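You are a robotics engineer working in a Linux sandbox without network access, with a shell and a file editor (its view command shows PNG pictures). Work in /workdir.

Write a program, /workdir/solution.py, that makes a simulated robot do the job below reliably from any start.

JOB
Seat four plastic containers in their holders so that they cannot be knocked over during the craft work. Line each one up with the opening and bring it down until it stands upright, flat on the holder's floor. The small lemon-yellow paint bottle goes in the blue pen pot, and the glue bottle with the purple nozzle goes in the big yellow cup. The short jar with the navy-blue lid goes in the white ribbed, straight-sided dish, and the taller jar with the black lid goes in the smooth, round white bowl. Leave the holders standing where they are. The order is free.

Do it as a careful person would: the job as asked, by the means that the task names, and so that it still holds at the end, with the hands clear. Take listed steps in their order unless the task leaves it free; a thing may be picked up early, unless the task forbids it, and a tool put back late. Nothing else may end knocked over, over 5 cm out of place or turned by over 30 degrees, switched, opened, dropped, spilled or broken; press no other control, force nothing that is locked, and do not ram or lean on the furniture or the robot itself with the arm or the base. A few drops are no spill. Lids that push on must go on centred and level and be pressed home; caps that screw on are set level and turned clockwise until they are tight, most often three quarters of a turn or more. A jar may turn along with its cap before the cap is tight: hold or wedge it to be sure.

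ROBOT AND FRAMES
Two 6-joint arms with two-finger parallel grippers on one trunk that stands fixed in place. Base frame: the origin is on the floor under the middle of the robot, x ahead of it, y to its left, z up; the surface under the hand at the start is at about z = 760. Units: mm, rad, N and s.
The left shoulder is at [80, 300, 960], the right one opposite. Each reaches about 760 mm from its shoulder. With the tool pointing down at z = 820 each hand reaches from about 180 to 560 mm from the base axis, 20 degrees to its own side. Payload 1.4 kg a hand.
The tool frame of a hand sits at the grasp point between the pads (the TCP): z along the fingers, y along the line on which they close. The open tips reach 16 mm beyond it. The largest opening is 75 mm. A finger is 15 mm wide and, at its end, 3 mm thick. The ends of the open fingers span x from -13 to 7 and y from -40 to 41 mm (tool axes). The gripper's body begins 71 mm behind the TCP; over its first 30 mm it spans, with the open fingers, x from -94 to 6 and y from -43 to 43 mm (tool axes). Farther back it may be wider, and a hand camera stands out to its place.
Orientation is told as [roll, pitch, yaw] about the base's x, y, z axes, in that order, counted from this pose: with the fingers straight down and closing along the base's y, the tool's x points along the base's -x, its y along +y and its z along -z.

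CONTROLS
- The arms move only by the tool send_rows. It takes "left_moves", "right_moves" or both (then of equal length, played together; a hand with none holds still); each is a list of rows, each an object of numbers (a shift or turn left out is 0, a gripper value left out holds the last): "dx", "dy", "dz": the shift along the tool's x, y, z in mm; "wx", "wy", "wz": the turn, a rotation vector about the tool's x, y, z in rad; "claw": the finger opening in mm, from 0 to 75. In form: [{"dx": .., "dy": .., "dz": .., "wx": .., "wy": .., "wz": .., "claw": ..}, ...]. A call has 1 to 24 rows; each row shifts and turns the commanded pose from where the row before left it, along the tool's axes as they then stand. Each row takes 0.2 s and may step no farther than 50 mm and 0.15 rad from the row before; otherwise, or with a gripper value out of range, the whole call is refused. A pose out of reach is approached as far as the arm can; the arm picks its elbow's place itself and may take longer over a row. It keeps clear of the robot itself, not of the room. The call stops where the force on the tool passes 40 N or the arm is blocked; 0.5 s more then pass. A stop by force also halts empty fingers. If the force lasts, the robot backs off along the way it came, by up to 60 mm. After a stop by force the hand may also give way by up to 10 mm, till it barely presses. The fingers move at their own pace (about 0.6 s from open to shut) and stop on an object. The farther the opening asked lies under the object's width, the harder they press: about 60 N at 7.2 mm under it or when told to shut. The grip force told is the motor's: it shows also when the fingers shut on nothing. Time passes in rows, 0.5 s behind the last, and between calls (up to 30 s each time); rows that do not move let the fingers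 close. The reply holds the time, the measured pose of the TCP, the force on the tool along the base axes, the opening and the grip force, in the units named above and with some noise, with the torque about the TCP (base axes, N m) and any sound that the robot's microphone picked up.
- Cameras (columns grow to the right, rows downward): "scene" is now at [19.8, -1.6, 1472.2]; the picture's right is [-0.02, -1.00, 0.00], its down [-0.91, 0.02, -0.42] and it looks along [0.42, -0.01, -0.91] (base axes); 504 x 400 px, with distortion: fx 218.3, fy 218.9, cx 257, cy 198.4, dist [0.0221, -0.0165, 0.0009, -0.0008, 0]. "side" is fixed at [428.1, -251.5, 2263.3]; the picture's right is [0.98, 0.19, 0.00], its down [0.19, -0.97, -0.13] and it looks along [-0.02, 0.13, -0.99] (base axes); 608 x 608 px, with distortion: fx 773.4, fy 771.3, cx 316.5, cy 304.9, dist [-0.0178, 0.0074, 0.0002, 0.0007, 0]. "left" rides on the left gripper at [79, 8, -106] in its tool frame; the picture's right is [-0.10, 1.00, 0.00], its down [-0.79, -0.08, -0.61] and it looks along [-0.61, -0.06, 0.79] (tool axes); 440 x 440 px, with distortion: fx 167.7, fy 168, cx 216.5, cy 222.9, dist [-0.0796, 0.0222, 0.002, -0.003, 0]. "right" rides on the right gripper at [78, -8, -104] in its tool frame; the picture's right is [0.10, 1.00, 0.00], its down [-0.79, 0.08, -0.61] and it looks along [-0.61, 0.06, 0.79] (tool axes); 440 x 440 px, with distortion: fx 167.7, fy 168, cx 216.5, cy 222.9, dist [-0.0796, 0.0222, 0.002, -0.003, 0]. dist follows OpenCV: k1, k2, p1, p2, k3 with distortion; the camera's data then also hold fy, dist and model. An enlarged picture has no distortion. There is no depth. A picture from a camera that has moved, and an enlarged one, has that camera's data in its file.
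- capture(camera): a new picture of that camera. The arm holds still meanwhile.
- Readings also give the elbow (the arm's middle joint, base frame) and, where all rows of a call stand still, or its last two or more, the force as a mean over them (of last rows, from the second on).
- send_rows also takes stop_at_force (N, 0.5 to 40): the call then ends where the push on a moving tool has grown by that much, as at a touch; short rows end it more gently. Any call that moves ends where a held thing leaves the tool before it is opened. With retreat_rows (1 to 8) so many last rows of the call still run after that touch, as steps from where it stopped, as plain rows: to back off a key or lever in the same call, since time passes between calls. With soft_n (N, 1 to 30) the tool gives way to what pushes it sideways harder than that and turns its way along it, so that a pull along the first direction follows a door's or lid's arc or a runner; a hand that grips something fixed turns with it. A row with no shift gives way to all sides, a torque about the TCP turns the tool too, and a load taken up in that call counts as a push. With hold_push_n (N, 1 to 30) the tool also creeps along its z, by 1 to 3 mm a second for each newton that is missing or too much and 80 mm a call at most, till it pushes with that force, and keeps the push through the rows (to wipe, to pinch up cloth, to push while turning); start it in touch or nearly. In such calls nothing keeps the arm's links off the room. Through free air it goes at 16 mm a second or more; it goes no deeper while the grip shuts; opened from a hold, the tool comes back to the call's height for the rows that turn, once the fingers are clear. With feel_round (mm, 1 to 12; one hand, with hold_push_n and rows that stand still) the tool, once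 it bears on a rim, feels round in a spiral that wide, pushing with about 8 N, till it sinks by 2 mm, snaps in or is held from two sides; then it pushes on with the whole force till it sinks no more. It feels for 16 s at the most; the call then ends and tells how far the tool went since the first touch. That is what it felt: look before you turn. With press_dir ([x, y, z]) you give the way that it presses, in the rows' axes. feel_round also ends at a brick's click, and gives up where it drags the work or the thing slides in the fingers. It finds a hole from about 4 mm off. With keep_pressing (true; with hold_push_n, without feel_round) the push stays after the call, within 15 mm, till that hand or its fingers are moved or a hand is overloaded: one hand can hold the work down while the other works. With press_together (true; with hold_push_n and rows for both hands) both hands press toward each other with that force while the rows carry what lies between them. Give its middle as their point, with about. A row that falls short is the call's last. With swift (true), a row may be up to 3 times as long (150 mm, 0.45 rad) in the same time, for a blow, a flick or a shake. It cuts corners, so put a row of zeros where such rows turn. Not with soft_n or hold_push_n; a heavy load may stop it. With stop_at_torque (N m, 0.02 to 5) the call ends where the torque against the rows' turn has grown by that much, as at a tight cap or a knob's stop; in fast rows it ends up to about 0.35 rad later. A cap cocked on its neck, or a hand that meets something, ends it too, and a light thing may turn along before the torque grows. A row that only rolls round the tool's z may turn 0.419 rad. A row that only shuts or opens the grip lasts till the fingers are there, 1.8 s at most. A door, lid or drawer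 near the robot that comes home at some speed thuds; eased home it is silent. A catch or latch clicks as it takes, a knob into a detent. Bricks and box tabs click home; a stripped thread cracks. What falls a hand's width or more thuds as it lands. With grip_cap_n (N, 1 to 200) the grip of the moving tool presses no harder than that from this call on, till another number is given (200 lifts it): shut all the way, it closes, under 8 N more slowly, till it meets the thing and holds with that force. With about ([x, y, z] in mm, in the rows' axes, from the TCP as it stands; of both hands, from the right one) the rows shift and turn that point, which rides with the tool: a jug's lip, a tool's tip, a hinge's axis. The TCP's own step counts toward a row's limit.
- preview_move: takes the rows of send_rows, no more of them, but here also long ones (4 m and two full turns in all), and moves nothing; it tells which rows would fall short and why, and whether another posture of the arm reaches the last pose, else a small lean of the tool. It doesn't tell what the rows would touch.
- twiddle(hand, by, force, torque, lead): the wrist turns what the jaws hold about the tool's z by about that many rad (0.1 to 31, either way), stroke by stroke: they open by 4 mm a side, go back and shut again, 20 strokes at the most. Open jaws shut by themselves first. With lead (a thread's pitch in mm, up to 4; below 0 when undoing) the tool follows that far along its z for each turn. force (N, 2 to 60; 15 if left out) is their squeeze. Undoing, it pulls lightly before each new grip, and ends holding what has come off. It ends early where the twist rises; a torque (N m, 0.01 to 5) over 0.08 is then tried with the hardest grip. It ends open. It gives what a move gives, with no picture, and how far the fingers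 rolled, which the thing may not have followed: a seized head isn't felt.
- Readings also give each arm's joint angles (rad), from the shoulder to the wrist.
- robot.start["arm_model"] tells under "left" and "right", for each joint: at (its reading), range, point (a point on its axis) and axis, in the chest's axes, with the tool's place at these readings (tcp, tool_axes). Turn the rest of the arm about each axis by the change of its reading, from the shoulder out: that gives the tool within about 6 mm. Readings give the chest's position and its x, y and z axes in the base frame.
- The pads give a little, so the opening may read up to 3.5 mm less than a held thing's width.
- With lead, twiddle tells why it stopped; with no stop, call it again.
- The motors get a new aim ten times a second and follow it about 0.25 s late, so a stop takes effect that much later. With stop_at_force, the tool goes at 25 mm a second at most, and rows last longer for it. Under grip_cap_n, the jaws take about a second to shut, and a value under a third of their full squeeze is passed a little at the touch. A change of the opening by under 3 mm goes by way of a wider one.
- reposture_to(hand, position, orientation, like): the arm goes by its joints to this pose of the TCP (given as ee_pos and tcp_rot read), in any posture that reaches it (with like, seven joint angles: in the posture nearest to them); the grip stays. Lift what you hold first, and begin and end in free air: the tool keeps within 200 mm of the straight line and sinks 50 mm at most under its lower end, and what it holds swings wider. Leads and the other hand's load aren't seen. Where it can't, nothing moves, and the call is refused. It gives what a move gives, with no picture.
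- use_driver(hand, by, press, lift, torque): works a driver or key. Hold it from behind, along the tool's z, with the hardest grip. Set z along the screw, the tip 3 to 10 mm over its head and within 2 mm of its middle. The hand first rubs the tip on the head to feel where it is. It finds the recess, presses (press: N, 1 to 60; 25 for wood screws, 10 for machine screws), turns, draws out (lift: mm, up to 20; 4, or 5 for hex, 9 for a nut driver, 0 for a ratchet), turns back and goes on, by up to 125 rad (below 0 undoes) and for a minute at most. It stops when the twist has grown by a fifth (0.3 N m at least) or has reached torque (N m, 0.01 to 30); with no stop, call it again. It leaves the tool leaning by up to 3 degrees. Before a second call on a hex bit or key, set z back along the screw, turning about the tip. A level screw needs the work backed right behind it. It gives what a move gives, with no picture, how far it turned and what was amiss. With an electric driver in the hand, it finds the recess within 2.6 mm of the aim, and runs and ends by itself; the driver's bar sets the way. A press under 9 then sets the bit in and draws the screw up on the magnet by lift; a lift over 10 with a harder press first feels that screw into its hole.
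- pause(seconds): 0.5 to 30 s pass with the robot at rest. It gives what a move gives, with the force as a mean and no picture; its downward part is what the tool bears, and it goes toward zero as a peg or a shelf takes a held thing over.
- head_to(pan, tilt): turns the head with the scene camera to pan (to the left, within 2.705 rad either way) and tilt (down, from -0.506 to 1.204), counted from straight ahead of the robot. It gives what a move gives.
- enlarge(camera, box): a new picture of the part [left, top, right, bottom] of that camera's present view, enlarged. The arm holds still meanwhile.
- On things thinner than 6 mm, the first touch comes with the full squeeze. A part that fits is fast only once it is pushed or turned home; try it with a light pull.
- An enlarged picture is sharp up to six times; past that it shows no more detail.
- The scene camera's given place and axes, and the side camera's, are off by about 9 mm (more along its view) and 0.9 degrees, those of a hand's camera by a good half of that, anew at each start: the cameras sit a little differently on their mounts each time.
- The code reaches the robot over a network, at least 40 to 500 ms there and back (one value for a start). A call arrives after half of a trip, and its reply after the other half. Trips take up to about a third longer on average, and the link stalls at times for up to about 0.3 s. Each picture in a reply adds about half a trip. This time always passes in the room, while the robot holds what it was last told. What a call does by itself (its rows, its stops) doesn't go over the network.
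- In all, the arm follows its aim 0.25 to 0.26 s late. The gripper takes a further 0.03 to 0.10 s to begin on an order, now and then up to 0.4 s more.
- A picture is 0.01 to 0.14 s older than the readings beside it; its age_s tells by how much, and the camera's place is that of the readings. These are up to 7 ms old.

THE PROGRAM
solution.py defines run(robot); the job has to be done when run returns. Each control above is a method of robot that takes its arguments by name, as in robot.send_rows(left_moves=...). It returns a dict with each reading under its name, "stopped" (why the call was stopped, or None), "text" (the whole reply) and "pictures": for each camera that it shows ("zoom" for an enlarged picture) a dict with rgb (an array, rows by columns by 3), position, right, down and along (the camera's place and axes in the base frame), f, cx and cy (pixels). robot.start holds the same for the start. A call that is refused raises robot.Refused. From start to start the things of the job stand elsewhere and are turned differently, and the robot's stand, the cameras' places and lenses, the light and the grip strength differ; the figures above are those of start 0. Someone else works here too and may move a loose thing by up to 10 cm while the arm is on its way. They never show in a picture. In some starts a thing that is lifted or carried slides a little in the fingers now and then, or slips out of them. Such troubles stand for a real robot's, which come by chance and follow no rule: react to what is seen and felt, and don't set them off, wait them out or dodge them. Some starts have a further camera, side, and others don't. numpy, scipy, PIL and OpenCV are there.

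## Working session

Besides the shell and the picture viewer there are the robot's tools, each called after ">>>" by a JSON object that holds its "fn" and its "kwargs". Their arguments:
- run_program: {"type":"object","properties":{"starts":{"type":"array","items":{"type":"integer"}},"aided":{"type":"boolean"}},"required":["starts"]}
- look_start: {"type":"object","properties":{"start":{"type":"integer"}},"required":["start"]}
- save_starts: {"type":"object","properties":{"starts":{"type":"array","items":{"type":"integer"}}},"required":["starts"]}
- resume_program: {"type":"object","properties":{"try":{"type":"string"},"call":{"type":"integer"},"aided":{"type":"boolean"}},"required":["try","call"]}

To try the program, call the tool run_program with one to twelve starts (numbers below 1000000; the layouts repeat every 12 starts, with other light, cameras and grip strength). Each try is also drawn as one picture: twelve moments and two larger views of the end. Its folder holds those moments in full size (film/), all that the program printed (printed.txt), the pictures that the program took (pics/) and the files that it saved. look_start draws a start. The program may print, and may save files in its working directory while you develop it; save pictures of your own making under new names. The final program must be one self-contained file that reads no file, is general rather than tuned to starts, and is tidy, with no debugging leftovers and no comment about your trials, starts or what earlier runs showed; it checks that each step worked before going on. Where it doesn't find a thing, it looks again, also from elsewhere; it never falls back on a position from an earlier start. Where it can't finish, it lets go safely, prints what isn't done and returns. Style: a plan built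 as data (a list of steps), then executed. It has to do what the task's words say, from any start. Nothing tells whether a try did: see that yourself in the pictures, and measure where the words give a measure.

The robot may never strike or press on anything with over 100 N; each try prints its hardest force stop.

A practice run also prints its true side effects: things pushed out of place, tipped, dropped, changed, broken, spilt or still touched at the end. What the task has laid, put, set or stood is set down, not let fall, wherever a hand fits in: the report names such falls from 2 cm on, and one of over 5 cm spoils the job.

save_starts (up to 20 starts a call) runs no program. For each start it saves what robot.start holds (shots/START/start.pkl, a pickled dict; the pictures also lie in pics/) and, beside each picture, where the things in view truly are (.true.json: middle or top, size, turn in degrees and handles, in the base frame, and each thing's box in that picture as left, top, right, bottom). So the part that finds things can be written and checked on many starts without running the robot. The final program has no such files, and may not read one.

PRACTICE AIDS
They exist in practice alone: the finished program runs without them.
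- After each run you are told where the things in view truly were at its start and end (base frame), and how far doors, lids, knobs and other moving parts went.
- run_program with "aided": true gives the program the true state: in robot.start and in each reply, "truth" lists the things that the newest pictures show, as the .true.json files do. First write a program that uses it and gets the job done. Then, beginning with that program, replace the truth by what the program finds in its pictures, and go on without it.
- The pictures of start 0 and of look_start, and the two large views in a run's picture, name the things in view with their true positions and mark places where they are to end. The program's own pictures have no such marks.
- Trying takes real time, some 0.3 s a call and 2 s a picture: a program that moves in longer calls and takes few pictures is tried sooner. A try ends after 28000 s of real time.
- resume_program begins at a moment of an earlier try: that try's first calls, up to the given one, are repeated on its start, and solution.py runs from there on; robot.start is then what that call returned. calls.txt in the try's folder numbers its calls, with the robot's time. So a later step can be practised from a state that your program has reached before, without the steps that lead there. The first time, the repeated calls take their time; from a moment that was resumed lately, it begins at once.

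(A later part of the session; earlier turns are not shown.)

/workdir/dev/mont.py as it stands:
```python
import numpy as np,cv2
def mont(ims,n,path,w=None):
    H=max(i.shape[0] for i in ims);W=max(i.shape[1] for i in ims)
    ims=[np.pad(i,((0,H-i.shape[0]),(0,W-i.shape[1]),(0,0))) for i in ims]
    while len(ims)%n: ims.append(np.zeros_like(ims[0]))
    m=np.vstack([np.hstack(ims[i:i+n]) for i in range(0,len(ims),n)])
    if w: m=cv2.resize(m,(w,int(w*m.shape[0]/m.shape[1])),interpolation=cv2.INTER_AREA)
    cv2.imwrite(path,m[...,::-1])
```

```bash
cd /workdir/dev; cat p5_arm.py p6_job.py debug.py
```

```text
# ---------------------------------------------------------------- the arms

class Trouble(Exception):
    """A step did not work."""


WIDE_OPEN = 75.0
TOOL_DOWN = np.diag([-1.0, 1.0, -1.0])
HAND_VIEW = [80, 0, 360, 280]


class Fingers:
    """The outline of both fingers in the tool frame, as the hand's camera sees it."""
    INNER = ((3.0, 0.0, 17.0), (-4.0, 0.0, 16.5), (-14.0, 0.0, 5.0), (-20.5, 0.0, -2.5), (-26.0, 0.4, -11.0),
             (-32.0, 0.8, -19.0), (-38.5, 1.3, -26.0))
    OUTER = ((7.0, 2.7, 15.5), (7.0, 5.4, 2.0), (7.0, 6.6, -6.0), (7.0, 10.7, -20.0), (7.0, 15.3, -31.0),
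             (7.0, 23.0, -49.0))
    END = ((6.0, 0.0, 16.5), (7.0, 2.7, 15.5))
    ROOT = ((7.0, 25.0, -57.0), (7.0, 25.0, -70.0), (-47.0, 0.0, -70.0), (-47.0, 0.0, -33.0))
    height, colours = 0.0, ()

    def __init__(self, opening):
        self.opening = opening

    def both(self, points):
        return [(np.array(points) + [0.0, self.opening / 2, 0.0]) * [1, side, 1] for side in (-1, 1)]

    def edges(self, _eye, spacing):
        lines = [along(line, spacing) for part in (self.INNER, self.OUTER) for line in self.both(part)]
        lines += [along(line, 0.4) for line in self.both(self.END)]
        return tuple(np.vstack(part) for part in zip(*lines))

    def blank_out(self, picture, mount):
        for finger in self.both(self.INNER + self.OUTER + self.ROOT):
            hull = cv2.convexHull(picture.project(apply(inverse(mount), finger)).astype(np.int32))
            cv2.fillConvexPoly(picture.free, hull, 0)
            cv2.polylines(picture.free, [hull], True, 0, 7)

    def balls(self):
        """Balls (x, y, z, radius) that enclose the fingers, the gripper, its camera and the wrist."""
        balls = [(86, 0, -113, 25), (55, 0, -120, 13), (30, 0, -125, 13), (5, 0, -130, 13),
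                 (-44, 0, -130, 36), (-44, 0, -175, 48), (-44, 0, -235, 60)]
        for side in (-1, 1):
            balls += [(x, side * (self.opening / 2 + y), z, radius) for x, y, z, radius in
                      ((1, 4, 11, 6), (0, 7, -4, 8), (-2, 10, -22, 11), (-22, 10, -20, 11),
                       (-5, 15, -44, 16), (-10, 10, -65, 21), (-45, 10, -62, 21), (-75, 10, -68, 21))]
            balls += [(-15, side * 22, -88, 28), (-70, side * 22, -88, 30)]
        return np.array(balls, float)


def enclosing_balls(shape, frame):
    """Small balls (x, y, z, radius) all over a thing that has the given pose."""
    levels, _ = along(((0.0, 0.0),) + shape.outline, 12.0)
    angles = np.arange(12) * np.pi / 6
    points = [(radius * np.cos(a), radius * np.sin(a), z) for radius, z in levels for a in angles]
    return np.c_[apply(frame, points), np.full(len(points), 2.0)]


def clearance(tools, balls, places):
    """For each tool pose, the least distance of the balls it carries from the table and the things."""
    tools = np.asarray(tools)
    centres = balls[:, :3] @ tools[:, :3, :3].transpose(0, 2, 1) + tools[:, None, :3, 3]
    gaps = [centres[..., 2] - TABLE_Z]
    gaps += [shape.distance(apply(inverse(frame), centres)) for shape, frame in places.items()]
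    return (np.min(gaps, axis=0) - balls[:, 3]).min(axis=1)


class Arm:
    """One arm. Its methods take true tool poses; the readings differ from them by the slack."""
    UPPER_ARM, FOREARM, FOREARM_BEND, WRIST, SHOULDER_OFFSET = 264.0, 252.2, 0.2402, 74.0, 20.0
    WRIST_IN_TOOL = (-44.0, 0.0, -166.3)

    def __init__(self, robot, name):
        self.robot, self.name = robot, name
        self.state = robot.start
        first, second = np.array(self.state["arm_model"][name]["point"][:2]) + self.state["chest position"]
        self.base = np.array([first[0], first[1], second[2]])
        self.side = np.sign(self.base[1])
        self.aim = self.reading()
        self.told_mount = inverse(self.aim) @ camera_pose(self.state["pictures"][name])
        self.mount = self.told_mount
        self.slack = np.zeros(6)
        self.last_look = None       # the true pose at which the slack was last measured
        self.load, self.load_pose = None, None

    # Where the hand is.

    def reading(self):
        axes = Rotation.from_euler("xyz", self.state[f"{self.name}_tcp_rot"]).as_matrix()
        return pose(self.state[f"{self.name}_ee_pos"], axes @ TOOL_DOWN)

    @staticmethod
    def with_slack(frame, slack):
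        return pose(frame[:3, 3] + slack[:3], frame[:3, :3] @ turn(slack[3:]))

    def tool(self):
        return self.with_slack(self.reading(), self.slack)

    def opening(self):
        return self.state[f"{self.name}_opening"]

    def force(self):
        return np.array(self.state[f"{self.name}_contact_force"])

    # Where it can go.

    def bearing(self, point):
        return np.arctan2(point[1] - self.base[1], point[0] - self.base[0])

    def leaning(self, point, tilt, swing=0.0):
        """The tool at a point, leaning outward by tilt and swung off the arm's plane by swing."""
        return pose(point, turn(UP * (self.bearing(point) + swing)) @ turn((0, -tilt, 0)) @ TOOL_DOWN)

    def parked(self, bearing=1.1, tilt=0.6):
        return self.leaning(self.base + turn(UP * bearing * self.side) @ (260.0, 0.0, 80.0), tilt)

    def spare_reach(self, tool):
        """About how many mm the pose lies within the arm's reach; negative beyond it."""
        tool = self.with_slack(tool, -self.slack)
        wrist = apply(tool, self.WRIST_IN_TOOL)
        plane = turn(UP * self.bearing(wrist)).T
        axes, wrist = plane @ tool[:3, :3], plane @ (wrist - self.base)
        ahead = unit(axes[::2, 2])
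        joint = wrist[::2] - self.WRIST * ahead - (self.SHOULDER_OFFSET, 0.0)
        span = np.linalg.norm(joint)
        fold = (span ** 2 + self.FOREARM ** 2 - self.UPPER_ARM ** 2) / (2 * span * self.FOREARM)
        forearm = np.arctan2(joint[1], joint[0]) - np.arccos(np.clip(fold, -1, 1)) - self.FOREARM_BEND
        pitch = forearm - np.arctan2(ahead[1], ahead[0])
        roll = np.arccos(np.clip(axes[::2, 0] @ (ahead[1], -ahead[0]), -1, 1))
        return min(self.UPPER_ARM + self.FOREARM - 5.0 - span, span - 120.0, wrist[0] - 80.0,
                   200 * (1.51 - abs(pitch)), 200 * (1.3 - abs(np.arcsin(axes[1, 2]))), 200 * (2.0 - roll))

    def sweep(self, start, end, stride):
        """Poses from start to end, at most stride apart, on an arc about the shoulder."""
        bearings = np.array([self.bearing(start[:3, 3]), self.bearing(end[:3, 3])])
        first, last = (inverse(pose(self.base, turn(UP * bearing))) @ frame
                       for bearing, frame in zip(bearings, (start, end)))
        shift, twist, arc = last[:3, 3] - first[:3, 3], turn_between(first, last), np.diff(bearings)[0]
        length = max(np.hypot(np.linalg.norm(shift), arc * max(first[0, 3], last[0, 3])),
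                     300.0 * (np.linalg.norm(twist) + abs(arc)))
        count = int(length / stride) + 1
        return [pose(self.base, turn(UP * (bearings[0] + arc * share)))
                @ pose(first[:3, 3] + shift * share, first[:3, :3] @ turn(twist * share))
                for share in np.arange(1, count + 1) / count]

    def path(self, stations, stride):
        return [frame for start, end in zip(stations, stations[1:]) for frame in self.sweep(start, end, stride)]

    def balls(self):
        balls = Fingers(self.opening()).balls()
        return np.vstack([balls, enclosing_balls(self.load, self.load_pose)]) if self.load else balls

    def drawn_in(self, frame, by):
        return shifted(frame, -by * unit((frame[:3, 3] - self.base) * [1, 1, 0]))

    def route(self, goal, places):
        """Stations on a short way to the goal that stays in reach and clear of the things."""
        start, balls = self.tool(), self.balls()
        least = min(10.0, clearance([start, goal], balls, places).min() - 3.0)
        least_reach = min(0.0, self.spare_reach(start) - 1.0)
        best = (np.inf, None)
        for level in max(start[2, 3], goal[2, 3]) + np.arange(0.0, 200.0, 20.0):
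            for slant, detour in ((0.0, 0.0), (0.8, 0.0), (0.0, 90.0), (0.8, 90.0), (0.0, 170.0)):
                out, back = (self.drawn_in(shifted(frame, UP * (level - frame[2, 3])), slant * (level - frame[2, 3]))
                             for frame in (start, goal))
                crossing = self.sweep(out, back, 15.0)
                stations = [out, self.drawn_in(crossing[len(crossing) // 2], detour), back, goal]
                frames = np.array(self.path([start] + stations, 15.0))
                gaps = clearance(frames, balls, places)
                cost = len(frames) + np.sum(np.maximum(28.0 - gaps, 0.0) ** 2) / 40
                if cost < best[0] and gaps.min() >= least and min(map(self.spare_reach, frames)) >= least_reach:
                    best = (cost, stations)
        if best[1] is None:
            raise Trouble(f"the {self.name} hand has no clear way")
        return best[1]

    # Moving.

    def send(self, rows, **options):
        self.state = self.robot.send_rows(**{f"{self.name}_moves": rows}, **options)
        if self.state["stopped"] or f"{self.name} hand out of reach" in self.state["text"]:
            self.aim = self.reading()
        return self.state["stopped"]

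    def command(self, aims, stride, **options):
        """Lead the commanded pose through the aims. Gives the reason of a stop, or None."""
        frames = self.path([self.aim] + aims, stride)
        rows = [dict(zip(("dx", "dy", "dz", "wx", "wy", "wz"),
                         map(float, np.r_[(inverse(start) @ end)[:3, 3], turn_between(start, end)])))
                for start, end in zip([self.aim] + frames, frames)]
        self.aim = frames[-1]
        for first in range(0, len(rows), 24):
            if self.send(rows[first:first + 24], **options):
                break
        return self.state["stopped"]

    def follow(self, stations):
        """Move through free air."""
        aims = [self.with_slack(frame, -self.slack) for frame in stations]
        stopped = self.command(aims, 20.0 if self.load else 35.0)
        if stopped:
            raise Trouble(f"the {self.name} hand was stopped: {stopped}")

    def edge_to(self, goal, **options):
        """A short, slow move that also makes up for how far the soft arm trails its command."""
        goal, reading = self.with_slack(goal, -self.slack), self.reading()
        trail = np.clip(self.aim[:3, 3] - reading[:3, 3], -20.0, 20.0)
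        twist = np.clip(turn_between(reading, self.aim), -0.05, 0.05)
        return self.command([self.with_slack(goal, np.r_[trail, twist])], 6.0, **options)

    def set_fingers(self, opening):
        self.send([{"claw": float(min(opening, WIDE_OPEN))}, {}])

    # Its camera.

    def picture(self, box=None):
        return Picture(self.robot.enlarge(camera=self.name, box=box or HAND_VIEW)["pictures"]["zoom"])

    def find_mount(self):
        """Measure where the camera sits on the hand, from the open fingers in its picture."""
        picture, fingers = self.picture([120, 130, 320, 330]), Fingers(self.opening())
        camera = inverse(self.told_mount)
        spread = np.array([4.0, 4.0, 4.0, 0.006, 0.006, 0.006])
        start = Template(picture, {fingers: camera}, [fingers]).search(np.eye(4), spread)
        result = fit(picture, lambda step: {fingers: nudge(step) @ camera}, spread, start)
        trace("mount", self.name, result.values[:3], np.degrees(result.values[3:]), result.support.get(fingers))
        if result.support.get(fingers, 0.0) < 0.5:
            return False
        self.mount = inverse(nudge(result.values) @ camera)
        return True


# ---------------------------------------------------------------- the steps of the job

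PAD = np.array([0.0, 0.0, 7.0])     # where, in the tool frame, a container's axis passes the pads
HEAD_VIEWS = ((0.0, 0.95), (0.35, 1.0), (-0.35, 1.0))
HOVER, OVER_RIM = 35.0, 20.0


@dataclass
class Grip:
    """How a container is to be held: by which arm, and how the tool leans and is swung."""
    arm: Arm
    tilt: float
    swing_from: float
    swing_to: float
    cost: float


def holding(arm, container, foot, tilt, swing):
    """The tool's pose when it grips a container that stands at foot."""
    return arm.leaning(foot + UP * container.grip_height, tilt, swing) @ pose(-PAD)


def without(places, *shapes):
    return {shape: frame for shape, frame in places.items() if shape not in shapes}


class Job:
    """What is known of the table, and the steps that a plan is made of."""

    def __init__(self, robot):
        self.robot = robot
        self.arms = [Arm(robot, "left"), Arm(robot, "right")]
        self.places = {}
        self.head_error = np.zeros(6)
        self.grip = None
        self.seated = set()

    # Looking.

    def survey_from(self, pan, tilt):
        picture = head_picture(self.robot, pan, tilt)
        spread = np.array([0.01, 0.01, 10.0, 0.015, 0.015, 1e-5])

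        def camera_of(change):
            return nudge(self.head_error + change, picture.camera[:3, 3]) @ picture.camera

        found = {}
        for _ in range(2):
            camera = camera_of(0.0)
            for shape in sorted(set(THINGS) - set(found), key=lambda shape: -shape.height * shape.radius):
                known = [self.places[shape]] if shape in self.places else []
                others = without({**self.places, **found}, shape)
                frame = pin_down(picture, camera, shape, known, others)
                if frame is None:
                    frame = locate(picture, camera, shape, found, WORK_AREA)
                if frame is not None:
                    found[shape] = frame
            change, found, support = adjust(picture, camera_of, spread, np.zeros(6), found, 20.0)
            trace_fit(picture, {}, {})
            self.head_error = self.head_error + change
            found = {shape: frame for shape, frame in found.items() if support.get(shape, 0.0) > FOUND}
            trace("survey", self.head_error[2], np.degrees(self.head_error[3:5]), support)
            if len(found) == len(THINGS):
                break
        trace("  at", {s: f[:2, 3] for s, f in found.items()})
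        return found

    def survey(self):
        """Map the table with the head camera."""
        found = {}
        for pan, tilt in HEAD_VIEWS:
            found.update(self.survey_from(pan, tilt))
            self.places.update(found)
            if len(found) == len(THINGS):
                break
        self.places = found

    def see_load(self, arm, picture):
        """Measure how the held container sits in the fingers."""
        load, tool = arm.load, inverse(arm.mount)
        around = seen_from(arm.tool() @ arm.mount, self.places)

        def scene_of(step):
            return {**around, load: tool @ nudge(step) @ arm.load_pose}

        spread = np.array([6.0, 2.0, 6.0, 0.05, 0.12, 0.05])
        stayed = fit(picture, scene_of, spread / 6, shapes=[load])
        start = Template(picture, scene_of(np.zeros(6)), [load]).search(tool, spread)
        slid = fit(picture, scene_of, spread, start, [load])
        result = slid if slid.support.get(load, 0.0) > stayed.support.get(load, 0.0) + 0.03 else stayed
        colour = colour_match(picture, scene_of(result.values), load)
        trace("  load", "slid" if result is slid else "stay", result.values[:3], np.degrees(result.values[3:]), result.support, colour)
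        if result.support.get(load, 0.0) < FOUND or colour < 0.3:
            raise Trouble(f"the {load.name} is not seen in the hand")
        arm.load_pose = nudge(result.values) @ arm.load_pose

    def see_table(self, arm, picture):
        """Measure the hand's true pose from the things in view. Gives how well each one showed."""
        reading = picture.camera @ inverse(arm.told_mount)
        tool = arm.with_slack(reading, arm.slack)
        in_hand = {arm.load: inverse(arm.mount) @ arm.load_pose} if arm.load else {}
        if arm.last_look is None:
            spread = np.repeat([16.0, 0.06], 3)
        else:
            travel = np.linalg.norm((tool - arm.last_look)[:3, 3])
            spread = np.repeat([7.0, 0.03], 3) * min(1.0, 0.2 + travel / 200)

        def camera_of(change):
            return arm.with_slack(reading, arm.slack + change) @ arm.mount

        template = Template(picture, {**seen_from(camera_of(0.0), self.places), **in_hand}, self.places)
        step = template.search(inverse(arm.mount), spread)
        results = [adjust(picture, camera_of, spread, start, self.places, 1.5, in_hand)
                   for start in (np.zeros(6), -np.r_[tool[:3, :3] @ step[:3], step[3:]])]
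        change, places, support = max(results, key=lambda result: sum(share ** 2 for share in result[2].values())
                                      - 0.005 * np.sum((result[0] / spread) ** 2))
        trace("  table", arm.slack[:3] + change[:3], np.degrees(arm.slack[3:] + change[3:]), support)
        trace_fit(picture, {**seen_from(camera_of(change), places), **in_hand}, {**support, **{s: 1.0 for s in in_hand}}, arm.load)
        seen = [shape for shape in support if support[shape] > FOUND]
        if not seen or np.any(abs(change) > 5 * spread):
            return dict.fromkeys(support, 0.0)
        arm.slack, arm.last_look = arm.slack + change, tool
        self.places.update({shape: places[shape] for shape in seen})
        return support

    def look(self, wanted):
        """Take a picture from the working hand and bring what is known up to date."""
        arm = self.grip.arm
        picture = arm.picture()
        Fingers(arm.opening()).blank_out(picture, arm.mount)
        if arm.load:
            self.see_load(arm, picture)
        if self.see_table(arm, picture).get(wanted, 0.0) > FOUND:
            return
        area = [(middle - 150.0, middle + 150.0) for middle in self.places[wanted][:2, 3]]
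        frame = locate(picture, arm.tool() @ arm.mount, wanted, without(self.places, wanted), area)
        trace("  relocated", wanted, None if frame is None else frame[:3, 3])
        if frame is not None:
            self.places[wanted] = frame
        if frame is None or self.see_table(arm, picture).get(wanted, 0.0) <= FOUND:
            raise Trouble(f"the {wanted.name} is not where it was")

    # Moving.

    def clear_view(self):
        """Raise both hands and swing them aside; measure how their cameras sit."""
        for arm in self.arms:
            arm.follow([arm.drawn_in(shifted(arm.tool(), UP * 105.0), 8.0), arm.parked()])
            if not arm.find_mount():
                arm.follow([arm.parked(0.0, 1.1)])
                arm.find_mount()
                arm.follow([arm.parked()])

    def best_grip(self, container):
        holder = HOLDER_OF[container]
        start = self.places[container][:3, 3]
        seat = self.places[holder][:3, 3] + UP * holder.floor
        ends = ((start, 70.0, WIDE_OPEN, without(self.places, container)),
                (seat, holder.height - holder.floor + OVER_RIM + 10.0, container.grip_width + 15.0,
                 without(self.places, container, holder)))
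        swings = np.radians(np.arange(-60, 61, 10))
        grips = []
        for arm in self.arms:
            for tilt in np.radians(np.arange(25, 66, 5)):
                costs = np.zeros((2, len(swings)))
                for end, (foot, rise, opening, others) in enumerate(ends):
                    tools = [holding(arm, container, foot, tilt, swing) for swing in swings]
                    gaps = clearance(tools, Fingers(opening).balls(), others)
                    spare = np.array([min(arm.spare_reach(tool), arm.spare_reach(shifted(tool, UP * rise)))
                                      for tool in tools])
                    costs[end] = (np.maximum(35.0 - gaps, 0.0) ** 2 + np.maximum(25.0 - spare, 0.0) ** 2
                                  + 300 * swings ** 2 + 1000 * (tilt - 0.65) ** 2)
                    costs[end, (gaps < 3.0) | (spare < 0.0)] = np.inf
                grips.append(Grip(arm, tilt, *swings[costs.argmin(axis=1)], costs.min(axis=1).sum()))
        return min(grips, key=lambda grip: grip.cost)

    def choose_grip(self, container):
        for shape in (container, HOLDER_OF[container]):
            if shape not in self.places:
                raise Trouble(f"the {shape.name} was not found")
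        self.grip = g = self.best_grip(container)
        trace("grip", g.arm.name, np.degrees([g.tilt, g.swing_from, g.swing_to]), g.cost)
        if np.isinf(self.grip.cost):
            raise Trouble(f"no hand has room and reach to take the {container.name} to its holder")

    def at_container(self, container, rise):
        foot = self.places[container][:3, 3] + UP * rise
        return holding(self.grip.arm, container, foot, self.grip.tilt, self.grip.swing_from)

    def at_holder(self, container, height):
        """The tool's pose with the held container upright over the holder's middle."""
        arm, foot = self.grip.arm, self.places[HOLDER_OF[container]][:3, 3] + UP * height
        axes = holding(arm, container, foot, self.grip.tilt, self.grip.swing_to)[:3, :3]
        hanging = pose(axes=axes) @ arm.load_pose
        axes = turn(unit(np.cross(hanging[:3, 2], UP)) * lean(hanging)) @ axes
        return pose(foot - axes @ arm.load_pose[:3, 3], axes)

    def travel(self, goal_of, wanted):
        """Go to a pose near a thing, and follow the thing if it has been moved meanwhile."""
        arm = self.grip.arm
        for _ in range(4):
            expected = self.places[wanted]
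            arm.follow(arm.route(goal_of(), self.places))
            self.look(wanted)
            if apart(expected, self.places[wanted]) < 12.0:
                return
        raise Trouble(f"the {wanted.name} keeps moving")

    def line_up(self, goal_of, wanted, tolerance, limit):
        """Edge to a pose near a thing, looking after every move."""
        arm, expected = self.grip.arm, self.places[wanted]
        for _ in range(5):
            stopped = arm.edge_to(goal_of(), stop_at_force=15.0)
            self.look(wanted)
            if apart(expected, self.places[wanted]) > 12.0:
                raise Trouble(f"the {wanted.name} has moved")
            point = arm.load_pose[:3, 3] if arm.load else PAD
            miss = apply(arm.tool(), point) - apply(goal_of(), point)
            trace(" miss", miss, np.degrees(turn_between(goal_of(), arm.tool())), arm.force(), arm.opening())
            error = max(np.linalg.norm(miss[:2]), abs(miss[2]) / 1.5)
            if error < tolerance:
                return
        if error > limit:
            raise Trouble(f"the hand does not line up with the {wanted.name}")

    def approach(self, container):
        arm = self.grip.arm
        self.travel(lambda: arm.drawn_in(self.at_container(container, HOVER + 45.0), 45.0), container)
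        self.line_up(lambda: self.at_container(container, HOVER), container, 2.5, 4.0)

    def grasp(self, container):
        arm = self.grip.arm
        self.line_up(lambda: self.at_container(container, 0.0), container, 1.5, 3.5)
        arm.set_fingers(0.0)
        trace(" closed", arm.opening(), arm.state[arm.name + "_grasp_force"])
        if abs(arm.opening() - container.grip_width) > 6.0:
            raise Trouble(f"the fingers did not close on the {container.name}")
        arm.load, arm.load_pose = container, inverse(arm.tool()) @ self.places.pop(container)

    def lift(self, container):
        arm = self.grip.arm
        arm.edge_to(shifted(arm.tool(), UP * 25.0))
        picture = arm.picture()
        Fingers(arm.opening()).blank_out(picture, arm.mount)
        self.see_load(arm, picture)
        self.see_table(arm, picture)

    def carry(self, container):
        holder = HOLDER_OF[container]
        self.travel(lambda: self.at_holder(container, holder.height + OVER_RIM), holder)
        self.line_up(lambda: self.at_holder(container, holder.height + 10.0), holder, 2.5, 5.0)

    def lower(self, container):
        arm, holder = self.grip.arm, HOLDER_OF[container]
        for height in np.arange(holder.floor + 8.0, holder.height - 20.0, 45.0)[::-1]:
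            self.line_up(lambda: self.at_holder(container, height), holder, 2.0, 5.0)
        for i in range(14):
            arm.command([shifted(arm.aim, -2.0 * UP)], 6.0)
            trace("  probe", (arm.tool() @ arm.load_pose)[:3, 3] - self.places[holder][:3, 3], (arm.aim - arm.reading())[:3, 3], arm.force())
            if arm.force()[2] > 8.0:
                break
        self.look(holder)

    def release(self, container):
        arm = self.grip.arm
        self.places[container] = arm.tool() @ arm.load_pose
        arm.set_fingers(container.grip_width + 14.0)
        arm.load = None
        arm.edge_to(shifted(arm.tool(), UP * 40.0))
        self.look(HOLDER_OF[container])

    def withdraw(self, container):
        arm = self.grip.arm
        arm.set_fingers(WIDE_OPEN)
        arm.follow(arm.route(arm.parked(), self.places))


def run(robot):
    job = Job(robot)
    job.clear_view()
    for container in HOLDER_OF:
        job.survey()
        for step in ("choose_grip", "approach", "grasp", "lift", "carry", "lower", "release", "withdraw"):
            trace(step.upper(), container)
            getattr(job, step)(container)
    job.survey()


# ---- development only
import pickle as _pk, time as _tm
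np.set_printoptions(precision=1, suppress=True, linewidth=200)
_SH = dict(zip(THINGS, ['pnt', 'glu', 'sjar', 'tjar', 'pot', 'cup', 'dish', 'bowl']))
_NM = dict(zip(['paint bottle', 'glue bottle', 'blue paint jar', 'black paint jar', 'pen pot', 'yellow cup', 'mixing dish', 'bead bowl'], _SH.values()))
_LOG, _TXT, _FITS = [], [], []


def _fmt(a):
    if isinstance(a, Shape): return _SH[a]
    if isinstance(a, dict): return ' '.join(f'{_fmt(k)}={_fmt(v)}' for k, v in a.items())
    if isinstance(a, (float, np.floating)): return '%.2f' % a
    return str(a)


def trace(*a): _TXT.append(f'[{len(_LOG)}] ' + ' '.join(map(_fmt, a)))


def trace_fit(picture, scene, support, held=None):
    _FITS.append((len(_LOG), np.packbits(picture.free), {_SH[s]: v for s, v in scene.items()}, {**{_SH[s]: v for s, v in support.items()}, 'held': _SH.get(held)}))


class _Rec:
    def __init__(s, r): s._r = r; s.start = r.start; s.Refused = r.Refused; s._t = {}; s._note(r.start)
    def _note(s, r):
        for t in r.get('truth', []):
            n = _NM.get(t['name'])
            if n:
                v = (t['centre'], t['tilt'])
                if s._t.get(n, v) != v: trace('      TRUE', n, *v)
                s._t[n] = v
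    def __getattr__(s, n):
        def call(**k):
            r = getattr(s._r, n)(**k)
            _LOG.append((n, k, r)); s._note(r)
            if r.get('stopped'): trace('      STOP', r['stopped'])
            for l in r['text'].split('\n'):
                if any(w in l for w in ('reach', 'sound', 'heard')): trace('      TEXT', l[:150])
            return r
        return call


_run = run


def run(robot):
    try: _run(_Rec(robot))
    finally:
        open('trace.txt', 'w').write('\n'.join(_TXT) + '\n')
        _pk.dump((robot.start, _LOG, _FITS), open('log.pkl', 'wb'))
```

```bash
cd /workdir; cat runs/006_start0/trace.txt | cut -c1-260; ls runs/006_start0; cat dev/tools.py; cat dev/bundle.py
```

```text
[2] mount left [-0.5 -1.7  6.5] [-0.6 -0.2 -0.3] 0.89
[4] mount right [ 5.4  2.7 15.7] [-0.1 -0.4 -0.2] 0.87
[8] survey -2.27 [-0.5 -0.7] cup=0.70 glu=0.71 pot=0.66 tjar=0.84 bowl=0.78 dish=0.75 sjar=0.78
[8] survey -3.05 [-0.5 -0.8] cup=0.70 glu=0.71 pot=0.66 tjar=0.84 bowl=0.78 dish=0.76 sjar=0.78
[8]   at cup=[ 515.9 -412.4] glu=[392.2 -80.2] pot=[ 555.6 -132.1] tjar=[413.6 354.2] bowl=[581.1 284.2] dish=[552.7  66.3] sjar=[433.9 121.9]
[12] survey -2.41 [-0.3 -0.8] cup=0.68 glu=0.68 pot=0.66 tjar=0.84 bowl=0.75 dish=0.76 sjar=0.80
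[12] survey -2.40 [-0.3 -0.8] cup=0.68 glu=0.68 pot=0.66 tjar=0.84 bowl=0.75 dish=0.76 sjar=0.80
[12]   at cup=[ 516.1 -413.4] glu=[392.6 -81. ] pot=[ 555.4 -133. ] tjar=[414.3 354.1] bowl=[581.5 283.8] dish=[553.1  65.5] sjar=[434.3 121.3]
[16] survey -5.41 [-0.5 -0.7] cup=0.70 glu=0.73 pot=0.66 tjar=0.38 bowl=0.78 dish=0.75 sjar=0.77
[16] survey -4.26 [-0.5 -0.6] cup=0.71 glu=0.73 pot=0.67 bowl=0.78 dish=0.75 sjar=0.77 tjar=0.82
[16]   at cup=[ 514.2 -408.2] glu=[391.4 -77.5] pot=[ 554.5 -129.1] bowl=[580.8 286.8] dish=[552.4  68.9] sjar=[433.5 124.4] tjar=[413.6 356.8]
[16] CHOOSE_GRIP glu
[16] grip right [40.  0.  0.] 4.63
[16] APPROACH glu
[18]   table [-9.7 -1.5  6.6] [-1.9 -3.6  4.5] glu=0.71 pot=0.77 tjar=0.78 bowl=0.67 dish=0.68 sjar=0.79
[20]   table [-7.9 -3.   5.2] [-1.7 -3.6  4.8] glu=0.71 pot=0.79 tjar=0.75 bowl=0.61 dish=0.75 sjar=0.76
[20]  miss [ 0.1 -4.  -8.9] [0.2 0.8 0.7] [-3.4 -1.  -0.6] 75.00
[22]   table [-7.5 -3.5  5.2] [-1.6 -3.6  4.9] glu=0.68 pot=0.78 tjar=0.75 bowl=0.58 dish=0.69 sjar=0.74
[22]  miss [ 3.2  0.3 -1.9] [ 0.2 -0.   0.1] [-1.9 -2.6 -0.8] 75.00
[24]   table [-7.6 -3.7  4.8] [-1.6 -3.6  4.9] glu=0.67 pot=0.78 tjar=0.79 bowl=0.62 dish=0.78 sjar=0.75
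[24]  miss [ 1.7  0.6 -2.2] [0.1 0.1 0. ] [ 2.4  0.4 -1.8] 75.00
[24] GRASP glu
[26]   table [-7.5 -3.3  5.4] [-1.6 -3.6  4.8] glu=0.69 pot=0.80 tjar=0.75 bowl=0.43 dish=0.68 sjar=0.73
[26]  miss [ 0.6  0.9 10.4] [ 0.2 -0.7 -0.1] [1.6 0.1 1.8] 75.00
[28]   table [-8.3 -2.7  5.2] [-1.6 -3.6  4.7] glu=0.63 pot=0.80 tjar=0.73 bowl=0.52 dish=0.67 sjar=0.69
[28]  miss [-1.   0.9 -0.3] [-0.1 -0.1 -0.3] [1.2 2.  2.8] 75.00
[29]       TRUE glu [390.0, -71.0, 848.0] 0
[29]  closed 28.80 59.50
[29] LIFT glu
[30]       TRUE glu [376.0, -80.0, 849.0] 4
[31]   load stay [-0.1  0.7  0.1] [ 0.1 -0.1 -0.4] glu=0.70 0.37
[31]   table [-7.8 -2.9  4.8] [-1.6 -3.2  4.9] pot=0.80 tjar=0.73 bowl=0.56 sjar=0.75
[31] CARRY glu
[32]       TRUE glu [504.0, -323.0, 1029.0] 3
[33]       TRUE glu [513.0, -403.0, 999.0] 4
[34]   load stay [-0.5  0.2  0.7] [-0.4 -0.3 -0.6] glu=0.72 0.40
[34]   table [ 0.8 -0.9 13.6] [ 0.4 -1.7  3.4] cup=0.45
[35]       TRUE glu [512.0, -405.0, 1004.0] 3
[36]   load stay [-0.  -0.1  0.1] [-0.3  0.1 -0.3] glu=0.74 0.38
[36]   table [ 0.7 -3.6 12.2] [-0.4 -2.   4.1] cup=0.58
[36]  miss [-2.6 -2.  -1.6] [-0.5  0.9  1. ] [ 8.5 -1.8  2.5] 28.80
[37]       TRUE glu [512.0, -405.0, 1004.0] 2
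[38]   load stay [ 0.  -0.  -0.1] [-0.2  0.  -0.2] glu=0.74 0.37
[38]   table [-0.1 -5.2 11. ] [-1.  -2.6  4.5] cup=0.62
[38]  miss [-2.8 -2.9 -2.6] [-0.5  0.5  1. ] [ 2.3 -0.7 -3.1] 28.80
[39]       TRUE glu [512.0, -398.0, 1011.0] 2
[40]       TRUE glu [512.0, -398.0, 1012.0] 1
[40]   load stay [ 0.  -0.  -0.1] [-0.1 -0.  -0.1] glu=0.72 0.37
[40]   table [-0.5 -5.4 12. ] [-1.2 -2.7  4.7] cup=0.60
[40]  miss [-2.8  2.7  5.8] [-0.4  0.4  0.2] [-10.5   0.5  -8.7] 28.80
[41]       TRUE glu [514.0, -400.0, 1007.0] 1
[42]   load stay [ 0. -0. -0.] [-0.1  0.  -0.1] glu=0.74 0.38
[42]   table [-0.5 -5.4 11.8] [-1.3 -2.8  4.8] cup=0.61
[42]  miss [-1.   0.7  2.2] [-0.   0.2  0. ] [ 1.5 -0.2 -0.2] 28.80
[42] LOWER glu
[43]       TRUE glu [514.0, -399.0, 942.0] 1
[44]   load stay [ 0.1 -0.  -0.2] [ 0.1  0.7 -0. ] glu=0.75 0.38
[44]   table [-1.1 -8.  10. ] [-2.  -2.9  5.4] cup=0.74
[44]  miss [-4.7  0.6 -8.6] [-0.6  1.6  0.7] [ 6.7 -2.1  0.2] 28.80
[45]       TRUE glu [514.0, -398.0, 945.0] 0
[46]   load stay [-0.   0.1  0.1] [-0.   0.1 -0.1] glu=0.76 0.38
[46]   table [-1.1 -8.2  9.9] [-2.1 -2.9  5.4] cup=0.76
[46]  miss [-5.4  0.7 -4.9] [ 0.2  1.8 -0. ] [ 2.1 -1.2 -4.9] 28.80
[47]       TRUE glu [515.0, -398.0, 947.0] 0
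[48]   load slid [-0.4  0.4  0.6] [ 1.9 -1.4  2.6] glu=0.75 0.40
[48]   table [-1.2 -8.1 10. ] [-2.1 -2.9  5.4] cup=0.75
[48]  miss [ 0.1 -0.3 -3.8] [0.  0.2 0.2] [-4.2  0.  -7.5] 28.80
[49]       TRUE glu [514.0, -397.0, 954.0] 0
[50]   load stay [-0.1  0.   0.1] [-0.   0.  -0.1] glu=0.72 0.38
[50]   table [-1.1 -8.1 10.5] [-2.  -2.9  5.4] cup=0.74
[50]  miss [-0.7  0.7  4.2] [0.  0.3 0. ] [-3.3  0.3 -4.8] 28.80
[51]       TRUE glu [515.0, -398.0, 955.0] 0
[52]   load stay [-0. -0.  0.] [-0.2  0.3 -0.2] glu=0.68 0.40
[52]   table [-1.1 -8.  10.4] [-2.  -3.   5.4] cup=0.74
[52]  miss [0.  0.6 4.3] [ 0.   0.4 -0. ] [ 1.2  0.5 -1. ] 28.80
[53]       TRUE glu [513.0, -397.0, 907.0] 0
[54]   load stay [-0.  -0.   0.1] [-0.1  0.2 -0.4] glu=0.74 0.38
[54]   table [-1.  -7.5 10. ] [-2.  -2.9  5.4] cup=0.78
[54]  miss [-3.5  0.8  0.4] [ 0.2  0.7 -0.1] [ 1.1 -0.8  0.3] 28.80
[55]       TRUE glu [514.0, -397.0, 905.0] 0
[56]   load stay [ 0. -0. -0.] [-0.2  0.2 -0.3] glu=0.74 0.38
[56]   table [-1.  -7.5  9.9] [-2.  -2.9  5.4] cup=0.78
[56]  miss [-2.4  0.4 -1.3] [ 0.2  0.7 -0.1] [-0.1  0.  -1. ] 28.80
[58]   load stay [ 0.1 -0.  -0.1] [-0.2  0.1 -0.2] glu=0.74 0.37
[58]   table [-1.  -7.3  9.9] [-2.  -2.9  5.4] cup=0.78
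[58]  miss [-2.8  0.5 -1.4] [ 0.3  0.8 -0.1] [-1.1  0.8 -2.8] 28.80
[59]       TRUE glu [515.0, -396.0, 905.0] 1
[60]   load stay [ 0.1 -0.1 -0.1] [-0.2  0.1 -0.2] glu=0.75 0.37
[60]   table [-0.9 -7.1 10.1] [-2.  -2.9  5.3] cup=0.78
[60]  miss [-1.8  1.7 -0.9] [-0.3  0.7 -0.1] [-1.7  0.9 -2.7] 28.80
[61]       TRUE glu [515.0, -397.0, 905.0] 1
[62]   load stay [ 0.1 -0.  -0.1] [-0.2  0.1 -0.2] glu=0.76 0.37
[62]   table [-1.  -7.1 10.1] [-2.  -2.9  5.3] cup=0.77
[62]  miss [-2.3  1.4 -1. ] [-0.3  0.8 -0. ] [-1.8  1.5 -2.6] 28.80
[63]       TRUE glu [528.0, -400.0, 883.0] 3
[63]       TRUE cup [532.0, -400.0, 835.0] 0
[64]   load stay [ 0.1 -0.  -0.3] [-0.2  0.6 -0.1] glu=0.61 0.33
[64]   table [-14.3  -5.7  12.1] [-1.9 -2.8  5.3] cup=0.70
[64]   relocated cup [ 534.4 -407.1  760. ]
[64]   table [-1.4 -7.1 11.7] [-1.9 -3.2  5.3] cup=0.79
calls.txt
film
film.png
log.pkl
pics
printed.txt
solution.py
trace.txt
import pickle,sys,time,glob,os
import numpy as np
from mont import mont
np.set_printoptions(precision=1,suppress=True,linewidth=200)
HERE=os.path.dirname(os.path.abspath(__file__))
for f in sorted(glob.glob(HERE+'/p[0-9]*.py')): exec(compile(open(f).read(),f,'exec'))
NAMES=dict(zip(['paint bottle','glue bottle','blue paint jar','black paint jar','pen pot','yellow cup','mixing dish','bead bowl'],THINGS))
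SHORT=dict(zip(THINGS,['pnt','glu','sjar','tjar','pot','cup','dish','bowl']))
def true_map(truth): return {s:pose([*truth[n]['centre'][:2],760],turn([0,0,np.radians(truth[n]['yaw'])])) for n,s in NAMES.items()}
def draw(rgb,pic,scene,k=2,col=(0,255,0)):
    im=cv2.resize(rgb,None,fx=k,fy=k,interpolation=cv2.INTER_CUBIC)
    for s,F in scene.items():
        P,_=visible_edges(pic,scene,s,4)
        for u in pic.project(apply(F,P)):
            x,y=np.rint((u+.5)*k-.5).astype(int); im[y:y+1+(k>1),x:x+1+(k>1)]=col
    return im
from tools import *
import re
D=[d for f in sys.argv[1:] for d in pickle.load(open(f,'rb'))]
S={v:k for k,v in SHORT.items()}
par={};n=0
for s in THINGS:
    V=list(s.outline)+[r for r in s.rings if r not in s.outline]
    par[s]=dict(V=np.array(V),V0=np.array(V),ri=[V.index(r) for r in s.rings],o=n,no=len(s.outline),sl=np.array(s.slimness)); n+=2*len(V)
ns=n;n+=len(GLUE_BOTTLE.slimness)
for it,reach in enumerate([4,3,3,2,2,2,2]):
    H=np.zeros((n,n));g=np.zeros(n);sup={}
    for shot,free,sc,su in D:
        pic=Picture(shot);pic.free=free
        scene={S[k]:v for k,v in sc.items()};Js=[];Jc=[];of=[];cl=[]
        nl=6+6*len(scene)
        for q,(s,F) in enumerate(scene.items()):
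            if su.get(SHORT[s],0)<0.3: continue
            P,T=visible_edges(pic,scene,s,3)
            if len(P)<15: continue
            Pc=apply(F,P);u=pic.project(Pc);N=pic.normals(Pc,T@F[:3,:3].T)
            o,c=pic.nearest_edges(u,N,reach)
            G=np.stack([np.sum((pic.project(Pc+.01*e)-u)*N,1)/.01 for e in np.eye(3)],1);Go=G@F[:3,:3]
            k=s.slimness_at(P[:,2]);r=np.hypot(P[:,0],P[:,1]/k);z=P[:,2]
            gr=np.sum(Go[:,:2]*P[:,:2],1)/r;gz=Go[:,2];p=par[s];V=p['V']
            W=np.zeros((len(P),len(V)))
            for j in range(p['no']): W[:,j]=np.interp(z,V[:p['no'],1],np.eye(p['no'])[j])
            for j in p['ri']:
                m=(abs(z-V[j,1])<1e-6)&(abs(r-V[j,0])<1e-6);W[m]=np.eye(len(V))[j]
                if m.any(): sup.setdefault((s,j),[]).extend((c*np.exp(-o**2/2))[m])
            sup.setdefault((s,-1),[]).extend(c*np.exp(-o**2/2))
            J=np.zeros((len(P),n));J[:,p['o']:p['o']+2*len(V):2]=W*gr[:,None];J[:,p['o']+1:p['o']+2*len(V):2]=W*gz[:,None]
            if s.oval:
                for j in range(len(s.slimness)-1): J[:,ns+j]=np.interp(z,p['sl'][:,1],np.eye(len(s.slimness))[j])*Go[:,1]*P[:,1]/k*.03
            L=np.zeros((len(P),nl));held=su.get('held')==SHORT[s]
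            if not held: L[:,:6]=np.c_[G*10,np.cross(Pc,G)*.05]
            L[:,6+6*q:12+6*q]=np.c_[Go,np.cross(P,Go)]*([3,3,3,.03,.03,.03] if held else [.1,.1,0,0,0,.005])
            Js.append(J);Jc.append(L);of.append(o);cl.append(c)
        if not Js: continue
        Js,Jc,of,cl=map(np.concatenate,(Js,Jc,of,cl));x=np.zeros(nl)
        for _ in range(5):
            w=cl/(1+((of-Jc@x)/(.6*reach))**2)**2;A=(Jc.T*w)@Jc+np.eye(nl);x=np.linalg.solve(A,(Jc.T*w)@of)
        for q,k in enumerate(sc):
            if su.get('held')==k: sc[k]=sc[k]@nudge(x[6+6*q:12+6*q]*[3,3,3,.03,.03,.03])
            else: sc[k]=nudge(x[:6]*[10,10,10,.05,.05,.05])@sc[k]
        B=(Js.T*w)@Jc;H+=(Js.T*w)@Js-B@np.linalg.solve(A,B.T);g+=(Js.T*w)@(of-Jc@x)
    pr=np.full(n,4.);d0=np.zeros(n)
    for s,p in par.items():
        d0[p['o']:p['o']+p['V'].size]=(p['V0']-p['V']).ravel();pr[p['o']+1]=1e6;pr[p['o']+2*p['no']-1]=500
    dx=np.linalg.solve(H+np.diag(pr+3),g+pr*d0)
    for s,p in par.items():
        p['V']=V=p['V']+dx[p['o']:p['o']+p['V'].size].reshape(-1,2)
        for j in range(p['no']-2,0,-1): V[j,1]=min(V[j,1],V[j+1,1]-.3)
        V[1,1]=max(V[1,1],.5);V[0,1]=0
        s.outline=tuple(map(tuple,V[:p['no']]));s.rings=tuple(tuple(V[j]) for j in p['ri'])
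        if s.bore: s.bore=min(r for r,z in s.rings if z>s.height-3)
        if s.oval: p['sl'][:,0]+=dx[ns:]*.03;s.slimness=tuple(map(tuple,p['sl']))
    print(it,' '.join('%s %.2f'%(SHORT[s],np.mean(sup[s,-1])) for s in THINGS))
src=open('p2_things.py').read()
f=lambda t,k=1:'('+', '.join(f'({a:.{k}f}, {b:.1f})' for a,b in t)+')'
for s in THINGS:
    print(SHORT[s],f(s.outline),'\n   ',f(s.rings),[round(float(np.mean(sup.get((s,j),[0]))),2) for j in par[s]['ri']])
    i=src.index('"'+s.name+'"');t=src[i:]
    t=re.sub(r'outline=.*,\n','outline='+f(s.outline)+',\n',t,count=1);t=re.sub(r'rings=.*,\n','rings='+f(s.rings)+',\n',t,count=1)
    if s.oval: t=re.sub(r'slimness=.*,\n','slimness='+f(s.slimness,2)+',\n',t,count=1);print(f(s.slimness,2))
    if s.bore: t=re.sub(r'bore=[0-9.]*','bore=%.1f'%s.bore,t,count=1)
    src=src[:i]+t
open('p2_things.py','w').write(src)
```

```bash
cd /workdir; ls; ls runs runs/006_start0/pics runs/006_start0/film; cat runs/006_start0/calls.txt | head -80 | cut -c1-200; df -h . | tail -1; cat shots/0/pics/*scene.true.json | head -c 2500
```

```text
__pycache__
dev
pics
runs
shots
solution.py
start0
v
runs:
002_start2
003_start3
003_start6
004_start9
005_start10
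005_start11
005_start5
005_start8
006_start0

runs/006_start0/film:
00_0s.png
01_10s.png
02_19s.png
03_37s.png
04_43s.png
05_48s.png
06_57s.png
07_63s.png
08_71s.png
09_82s.png
10_88s.png
11_92s.png

runs/006_start0/pics:
000_left.json
000_left.png
000_right.json
000_right.png
000_scene.json
000_scene.png
000_side.json
000_side.png
002_zoom.json
002_zoom.png
005_zoom.json
005_zoom.png
007_zoom.json
007_zoom.png
008_zoom.json
008_zoom.png
009_zoom.json
009_zoom.png
012_zoom.json
012_zoom.png
013_zoom.json
013_zoom.png
014_zoom.json
014_zoom.png
016_zoom.json
016_zoom.png
017_zoom.json
017_zoom.png
018_zoom.json
018_zoom.png
021_zoom.json
021_zoom.png
023_zoom.json
023_zoom.png
026_zoom.json
026_zoom.png
028_zoom.json
028_zoom.png
031_zoom.json
031_zoom.png
033_zoom.json
033_zoom.png
037_zoom.json
037_zoom.png
041_zoom.json
041_zoom.png
043_zoom.json
043_zoom.png
046_zoom.json
046_zoom.png
048_zoom.json
048_zoom.png
050_zoom.json
050_zoom.png
053_zoom.json
053_zoom.png
055_zoom.json
055_zoom.png
057_zoom.json
057_zoom.png
060_zoom.json
060_zoom.png
062_zoom.json
062_zoom.png
065_zoom.json
065_zoom.png
067_zoom.json
067_zoom.png
069_zoom.json
069_zoom.png
071_zoom.json
071_zoom.png
074_zoom.json
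074_zoom.png
076_zoom.json
076_zoom.png
1 4.5 s send_rows
2 4.7 s enlarge
3 9.6 s send_rows
4 9.7 s enlarge
5 11.3 s head_to
6 11.4 s enlarge
7 11.6 s enlarge
8 11.8 s enlarge
9 19.3 s head_to
10 19.5 s enlarge
11 19.6 s enlarge
12 19.8 s enlarge
13 23.5 s head_to
14 23.6 s enlarge
15 23.8 s enlarge
16 23.9 s enlarge
17 31.6 s send_rows
18 31.7 s enlarge
19 36.5 s send_rows
20 36.6 s enlarge
21 38.5 s send_rows
22 38.6 s enlarge
23 40.3 s send_rows
24 40.5 s enlarge
25 43.2 s send_rows
26 43.4 s enlarge
27 45.2 s send_rows
28 45.4 s enlarge
29 48.3 s send_rows
30 49.9 s send_rows
31 50.0 s enlarge
32 57.0 s send_rows
33 58.9 s send_rows
34 59.0 s enlarge
35 61.4 s send_rows
36 61.5 s enlarge
37 63.2 s send_rows
38 63.3 s enlarge
39 64.9 s send_rows
40 65.0 s enlarge
41 66.8 s send_rows
42 66.9 s enlarge
43 70.6 s send_rows
44 70.7 s enlarge
45 72.5 s send_rows
46 72.7 s enlarge
47 74.7 s send_rows
48 74.8 s enlarge
49 76.6 s send_rows
50 76.7 s enlarge
51 78.2 s send_rows
52 78.3 s enlarge
53 81.7 s send_rows
54 81.8 s enlarge
55 83.2 s send_rows
56 83.3 s enlarge
57 84.9 s send_rows
58 85.0 s enlarge
59 86.5 s send_rows
60 86.6 s enlarge
61 88.4 s send_rows
62 88.5 s enlarge
63 91.5 s send_rows
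64 91.6 s enlarge
/dev/vda        252G  1.7G   80G   3% /
{"time_s": 0.0, "things": [{"name": "paint bottle", "centre": [423.0, 22.0, 806.0], "size": [35.0, 35.0, 93.0], "yaw": 131.0, "tilt": 0, "foot_top_z": [760.0, 853.0], "box": [243, 169, 254, 186]}, {"name": "pen pot", "centre": [552.0, -121.0, 809.0], "size": [78.0, 78.0, 98.0], "yaw": 76.0, "tilt": 0, "foot_top_z": [760.0, 858.0], "box": [276, 128, 300, 161]}, {"name": "blue paint jar", "centre": [430.0, 130.0, 788.0], "size": [57.0, 57.0, 56.0], "yaw": -90.0, "tilt": 0, "foot_top_z": [760.0, 816.0], "box": [211, 174, 228, 186]}, {"name": "mixing dish", "centre": [549.0, 76.0, 783.0], "size": [90.0, 88.0, 46.0], "yaw": 47.0, "tilt": 0, "foot_top_z": [760.0, 806.0], "box": [223, 137, 247, 163]}, {"name": "glue bottle", "centre": [390.0, -71.0, 847.0], "size": [66.0, 42.0, 175.0], "yaw": 177.0, "tilt": 0, "foot_top_z": [760.0, 935.0], "box": [269, 161, 283, 198]}, {"name": "yellow cup", "centre": [514.0, -398.0, 835.0], "size": [114.0, 111.0, 151.0], "yaw": 78.0, "tilt": 0, "foot_top_z": [760.0, 911.0], "box": [349, 126, 395, 168]}, {"name": "black paint jar", "centre": [408.0, 361.0, 804.0], "size": [68.0, 68.0, 88.0], "yaw": -92.0, "tilt": 0, "foot_top_z": [760.0, 848.0], "box": [138, 169, 166, 194]}, {"name": "bead bowl", "centre": [575.0, 293.0, 785.0], "size": [110.0, 107.0, 50.0], "yaw": -85.0, "tilt": 0, "foot_top_z": [760.0, 810.0], "box": [164, 129, 192, 155]}, {"name": "black paint lid", "centre": [408.0, 361.0, 845.0], "size": [64.0, 62.0, 12.0], "yaw": -92.0, "tilt": 0, "foot_top_z": [839.0, 851.0], "box": [135, 166, 156, 183]}, {"name": "blue paint lid", "centre": [430.0, 130.0, 813.0], "size": [57.0, 56.0, 12.0], "yaw": -90.0, "tilt": 0, "foot_top_z": [807.0, 819.0], "box": [209, 165, 226, 181]}, {"name":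 "bottle cap", "centre": [423.0, 22.0, 848.0], "size": [26.0, 25.0, 17.0], "yaw": 131.0, "tilt": 0, "foot_top_z": [839.0, 856.0], "box": [245, 164, 253, 174]}, {"name": "small wooden heart", "centre": [679.0, 410.0, 763.0], "size": [50.0, 45.0, 6.0], "yaw": -80.0, "tilt": 0, "foot_top_z": [760.0, 766.0]}, {"name": "pine plaque", "centre": [730.0, 270.0, 766.0], "size": [140.0, 90.0, 12.0], "yaw": -90.0, "tilt": 0, "foot_top_z": [760.0, 772.0], "box": [173, 110, 209, 128]}, {"name": "wooden star", "centre": [743.0, 476.0, 763.0], "size": [54.0, 52.0, 6.0], "yaw": -70.0, "tilt": 0, "foot_top_z": [760.0, 766.0]}, {"name": "fine brush", "centre": [749.0, 141.0, 764.0], "size": [179.0, 8.0, 8.0], "yaw": -2.0, "tilt": 9, "foot_top_z": [758.0, 769.0],
```

```bash
cd /workdir/dev; cat mont.py; python3 -c "
from tools import *
import cv2
ims=[cv2.imread(f'/workdir/runs/006_start0/pics/{n:03d}_zoom.png') for n in (21,33,41,53,71,76)]
print([i.shape for i in ims])
ims=[cv2.resize(i,(560,560)) for i in ims]
cv2.imwrite('/workdir/v/a.png',np.vstack([np.hstack(ims[:3]),np.hstack(ims[3:])]))
"
```

```text
import numpy as np,cv2
def mont(ims,n,path,w=None):
    H=max(i.shape[0] for i in ims);W=max(i.shape[1] for i in ims)
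    ims=[np.pad(i,((0,H-i.shape[0]),(0,W-i.shape[1]),(0,0))) for i in ims]
    while len(ims)%n: ims.append(np.zeros_like(ims[0]))
    m=np.vstack([np.hstack(ims[i:i+n]) for i in range(0,len(ims),n)])
    if w: m=cv2.resize(m,(w,int(w*m.shape[0]/m.shape[1])),interpolation=cv2.INTER_AREA)
    cv2.imwrite(path,m[...,::-1])
[(440, 440, 3), (440, 440, 3), (440, 440, 3), (440, 440, 3), (440, 440, 3), (440, 440, 3)]
```

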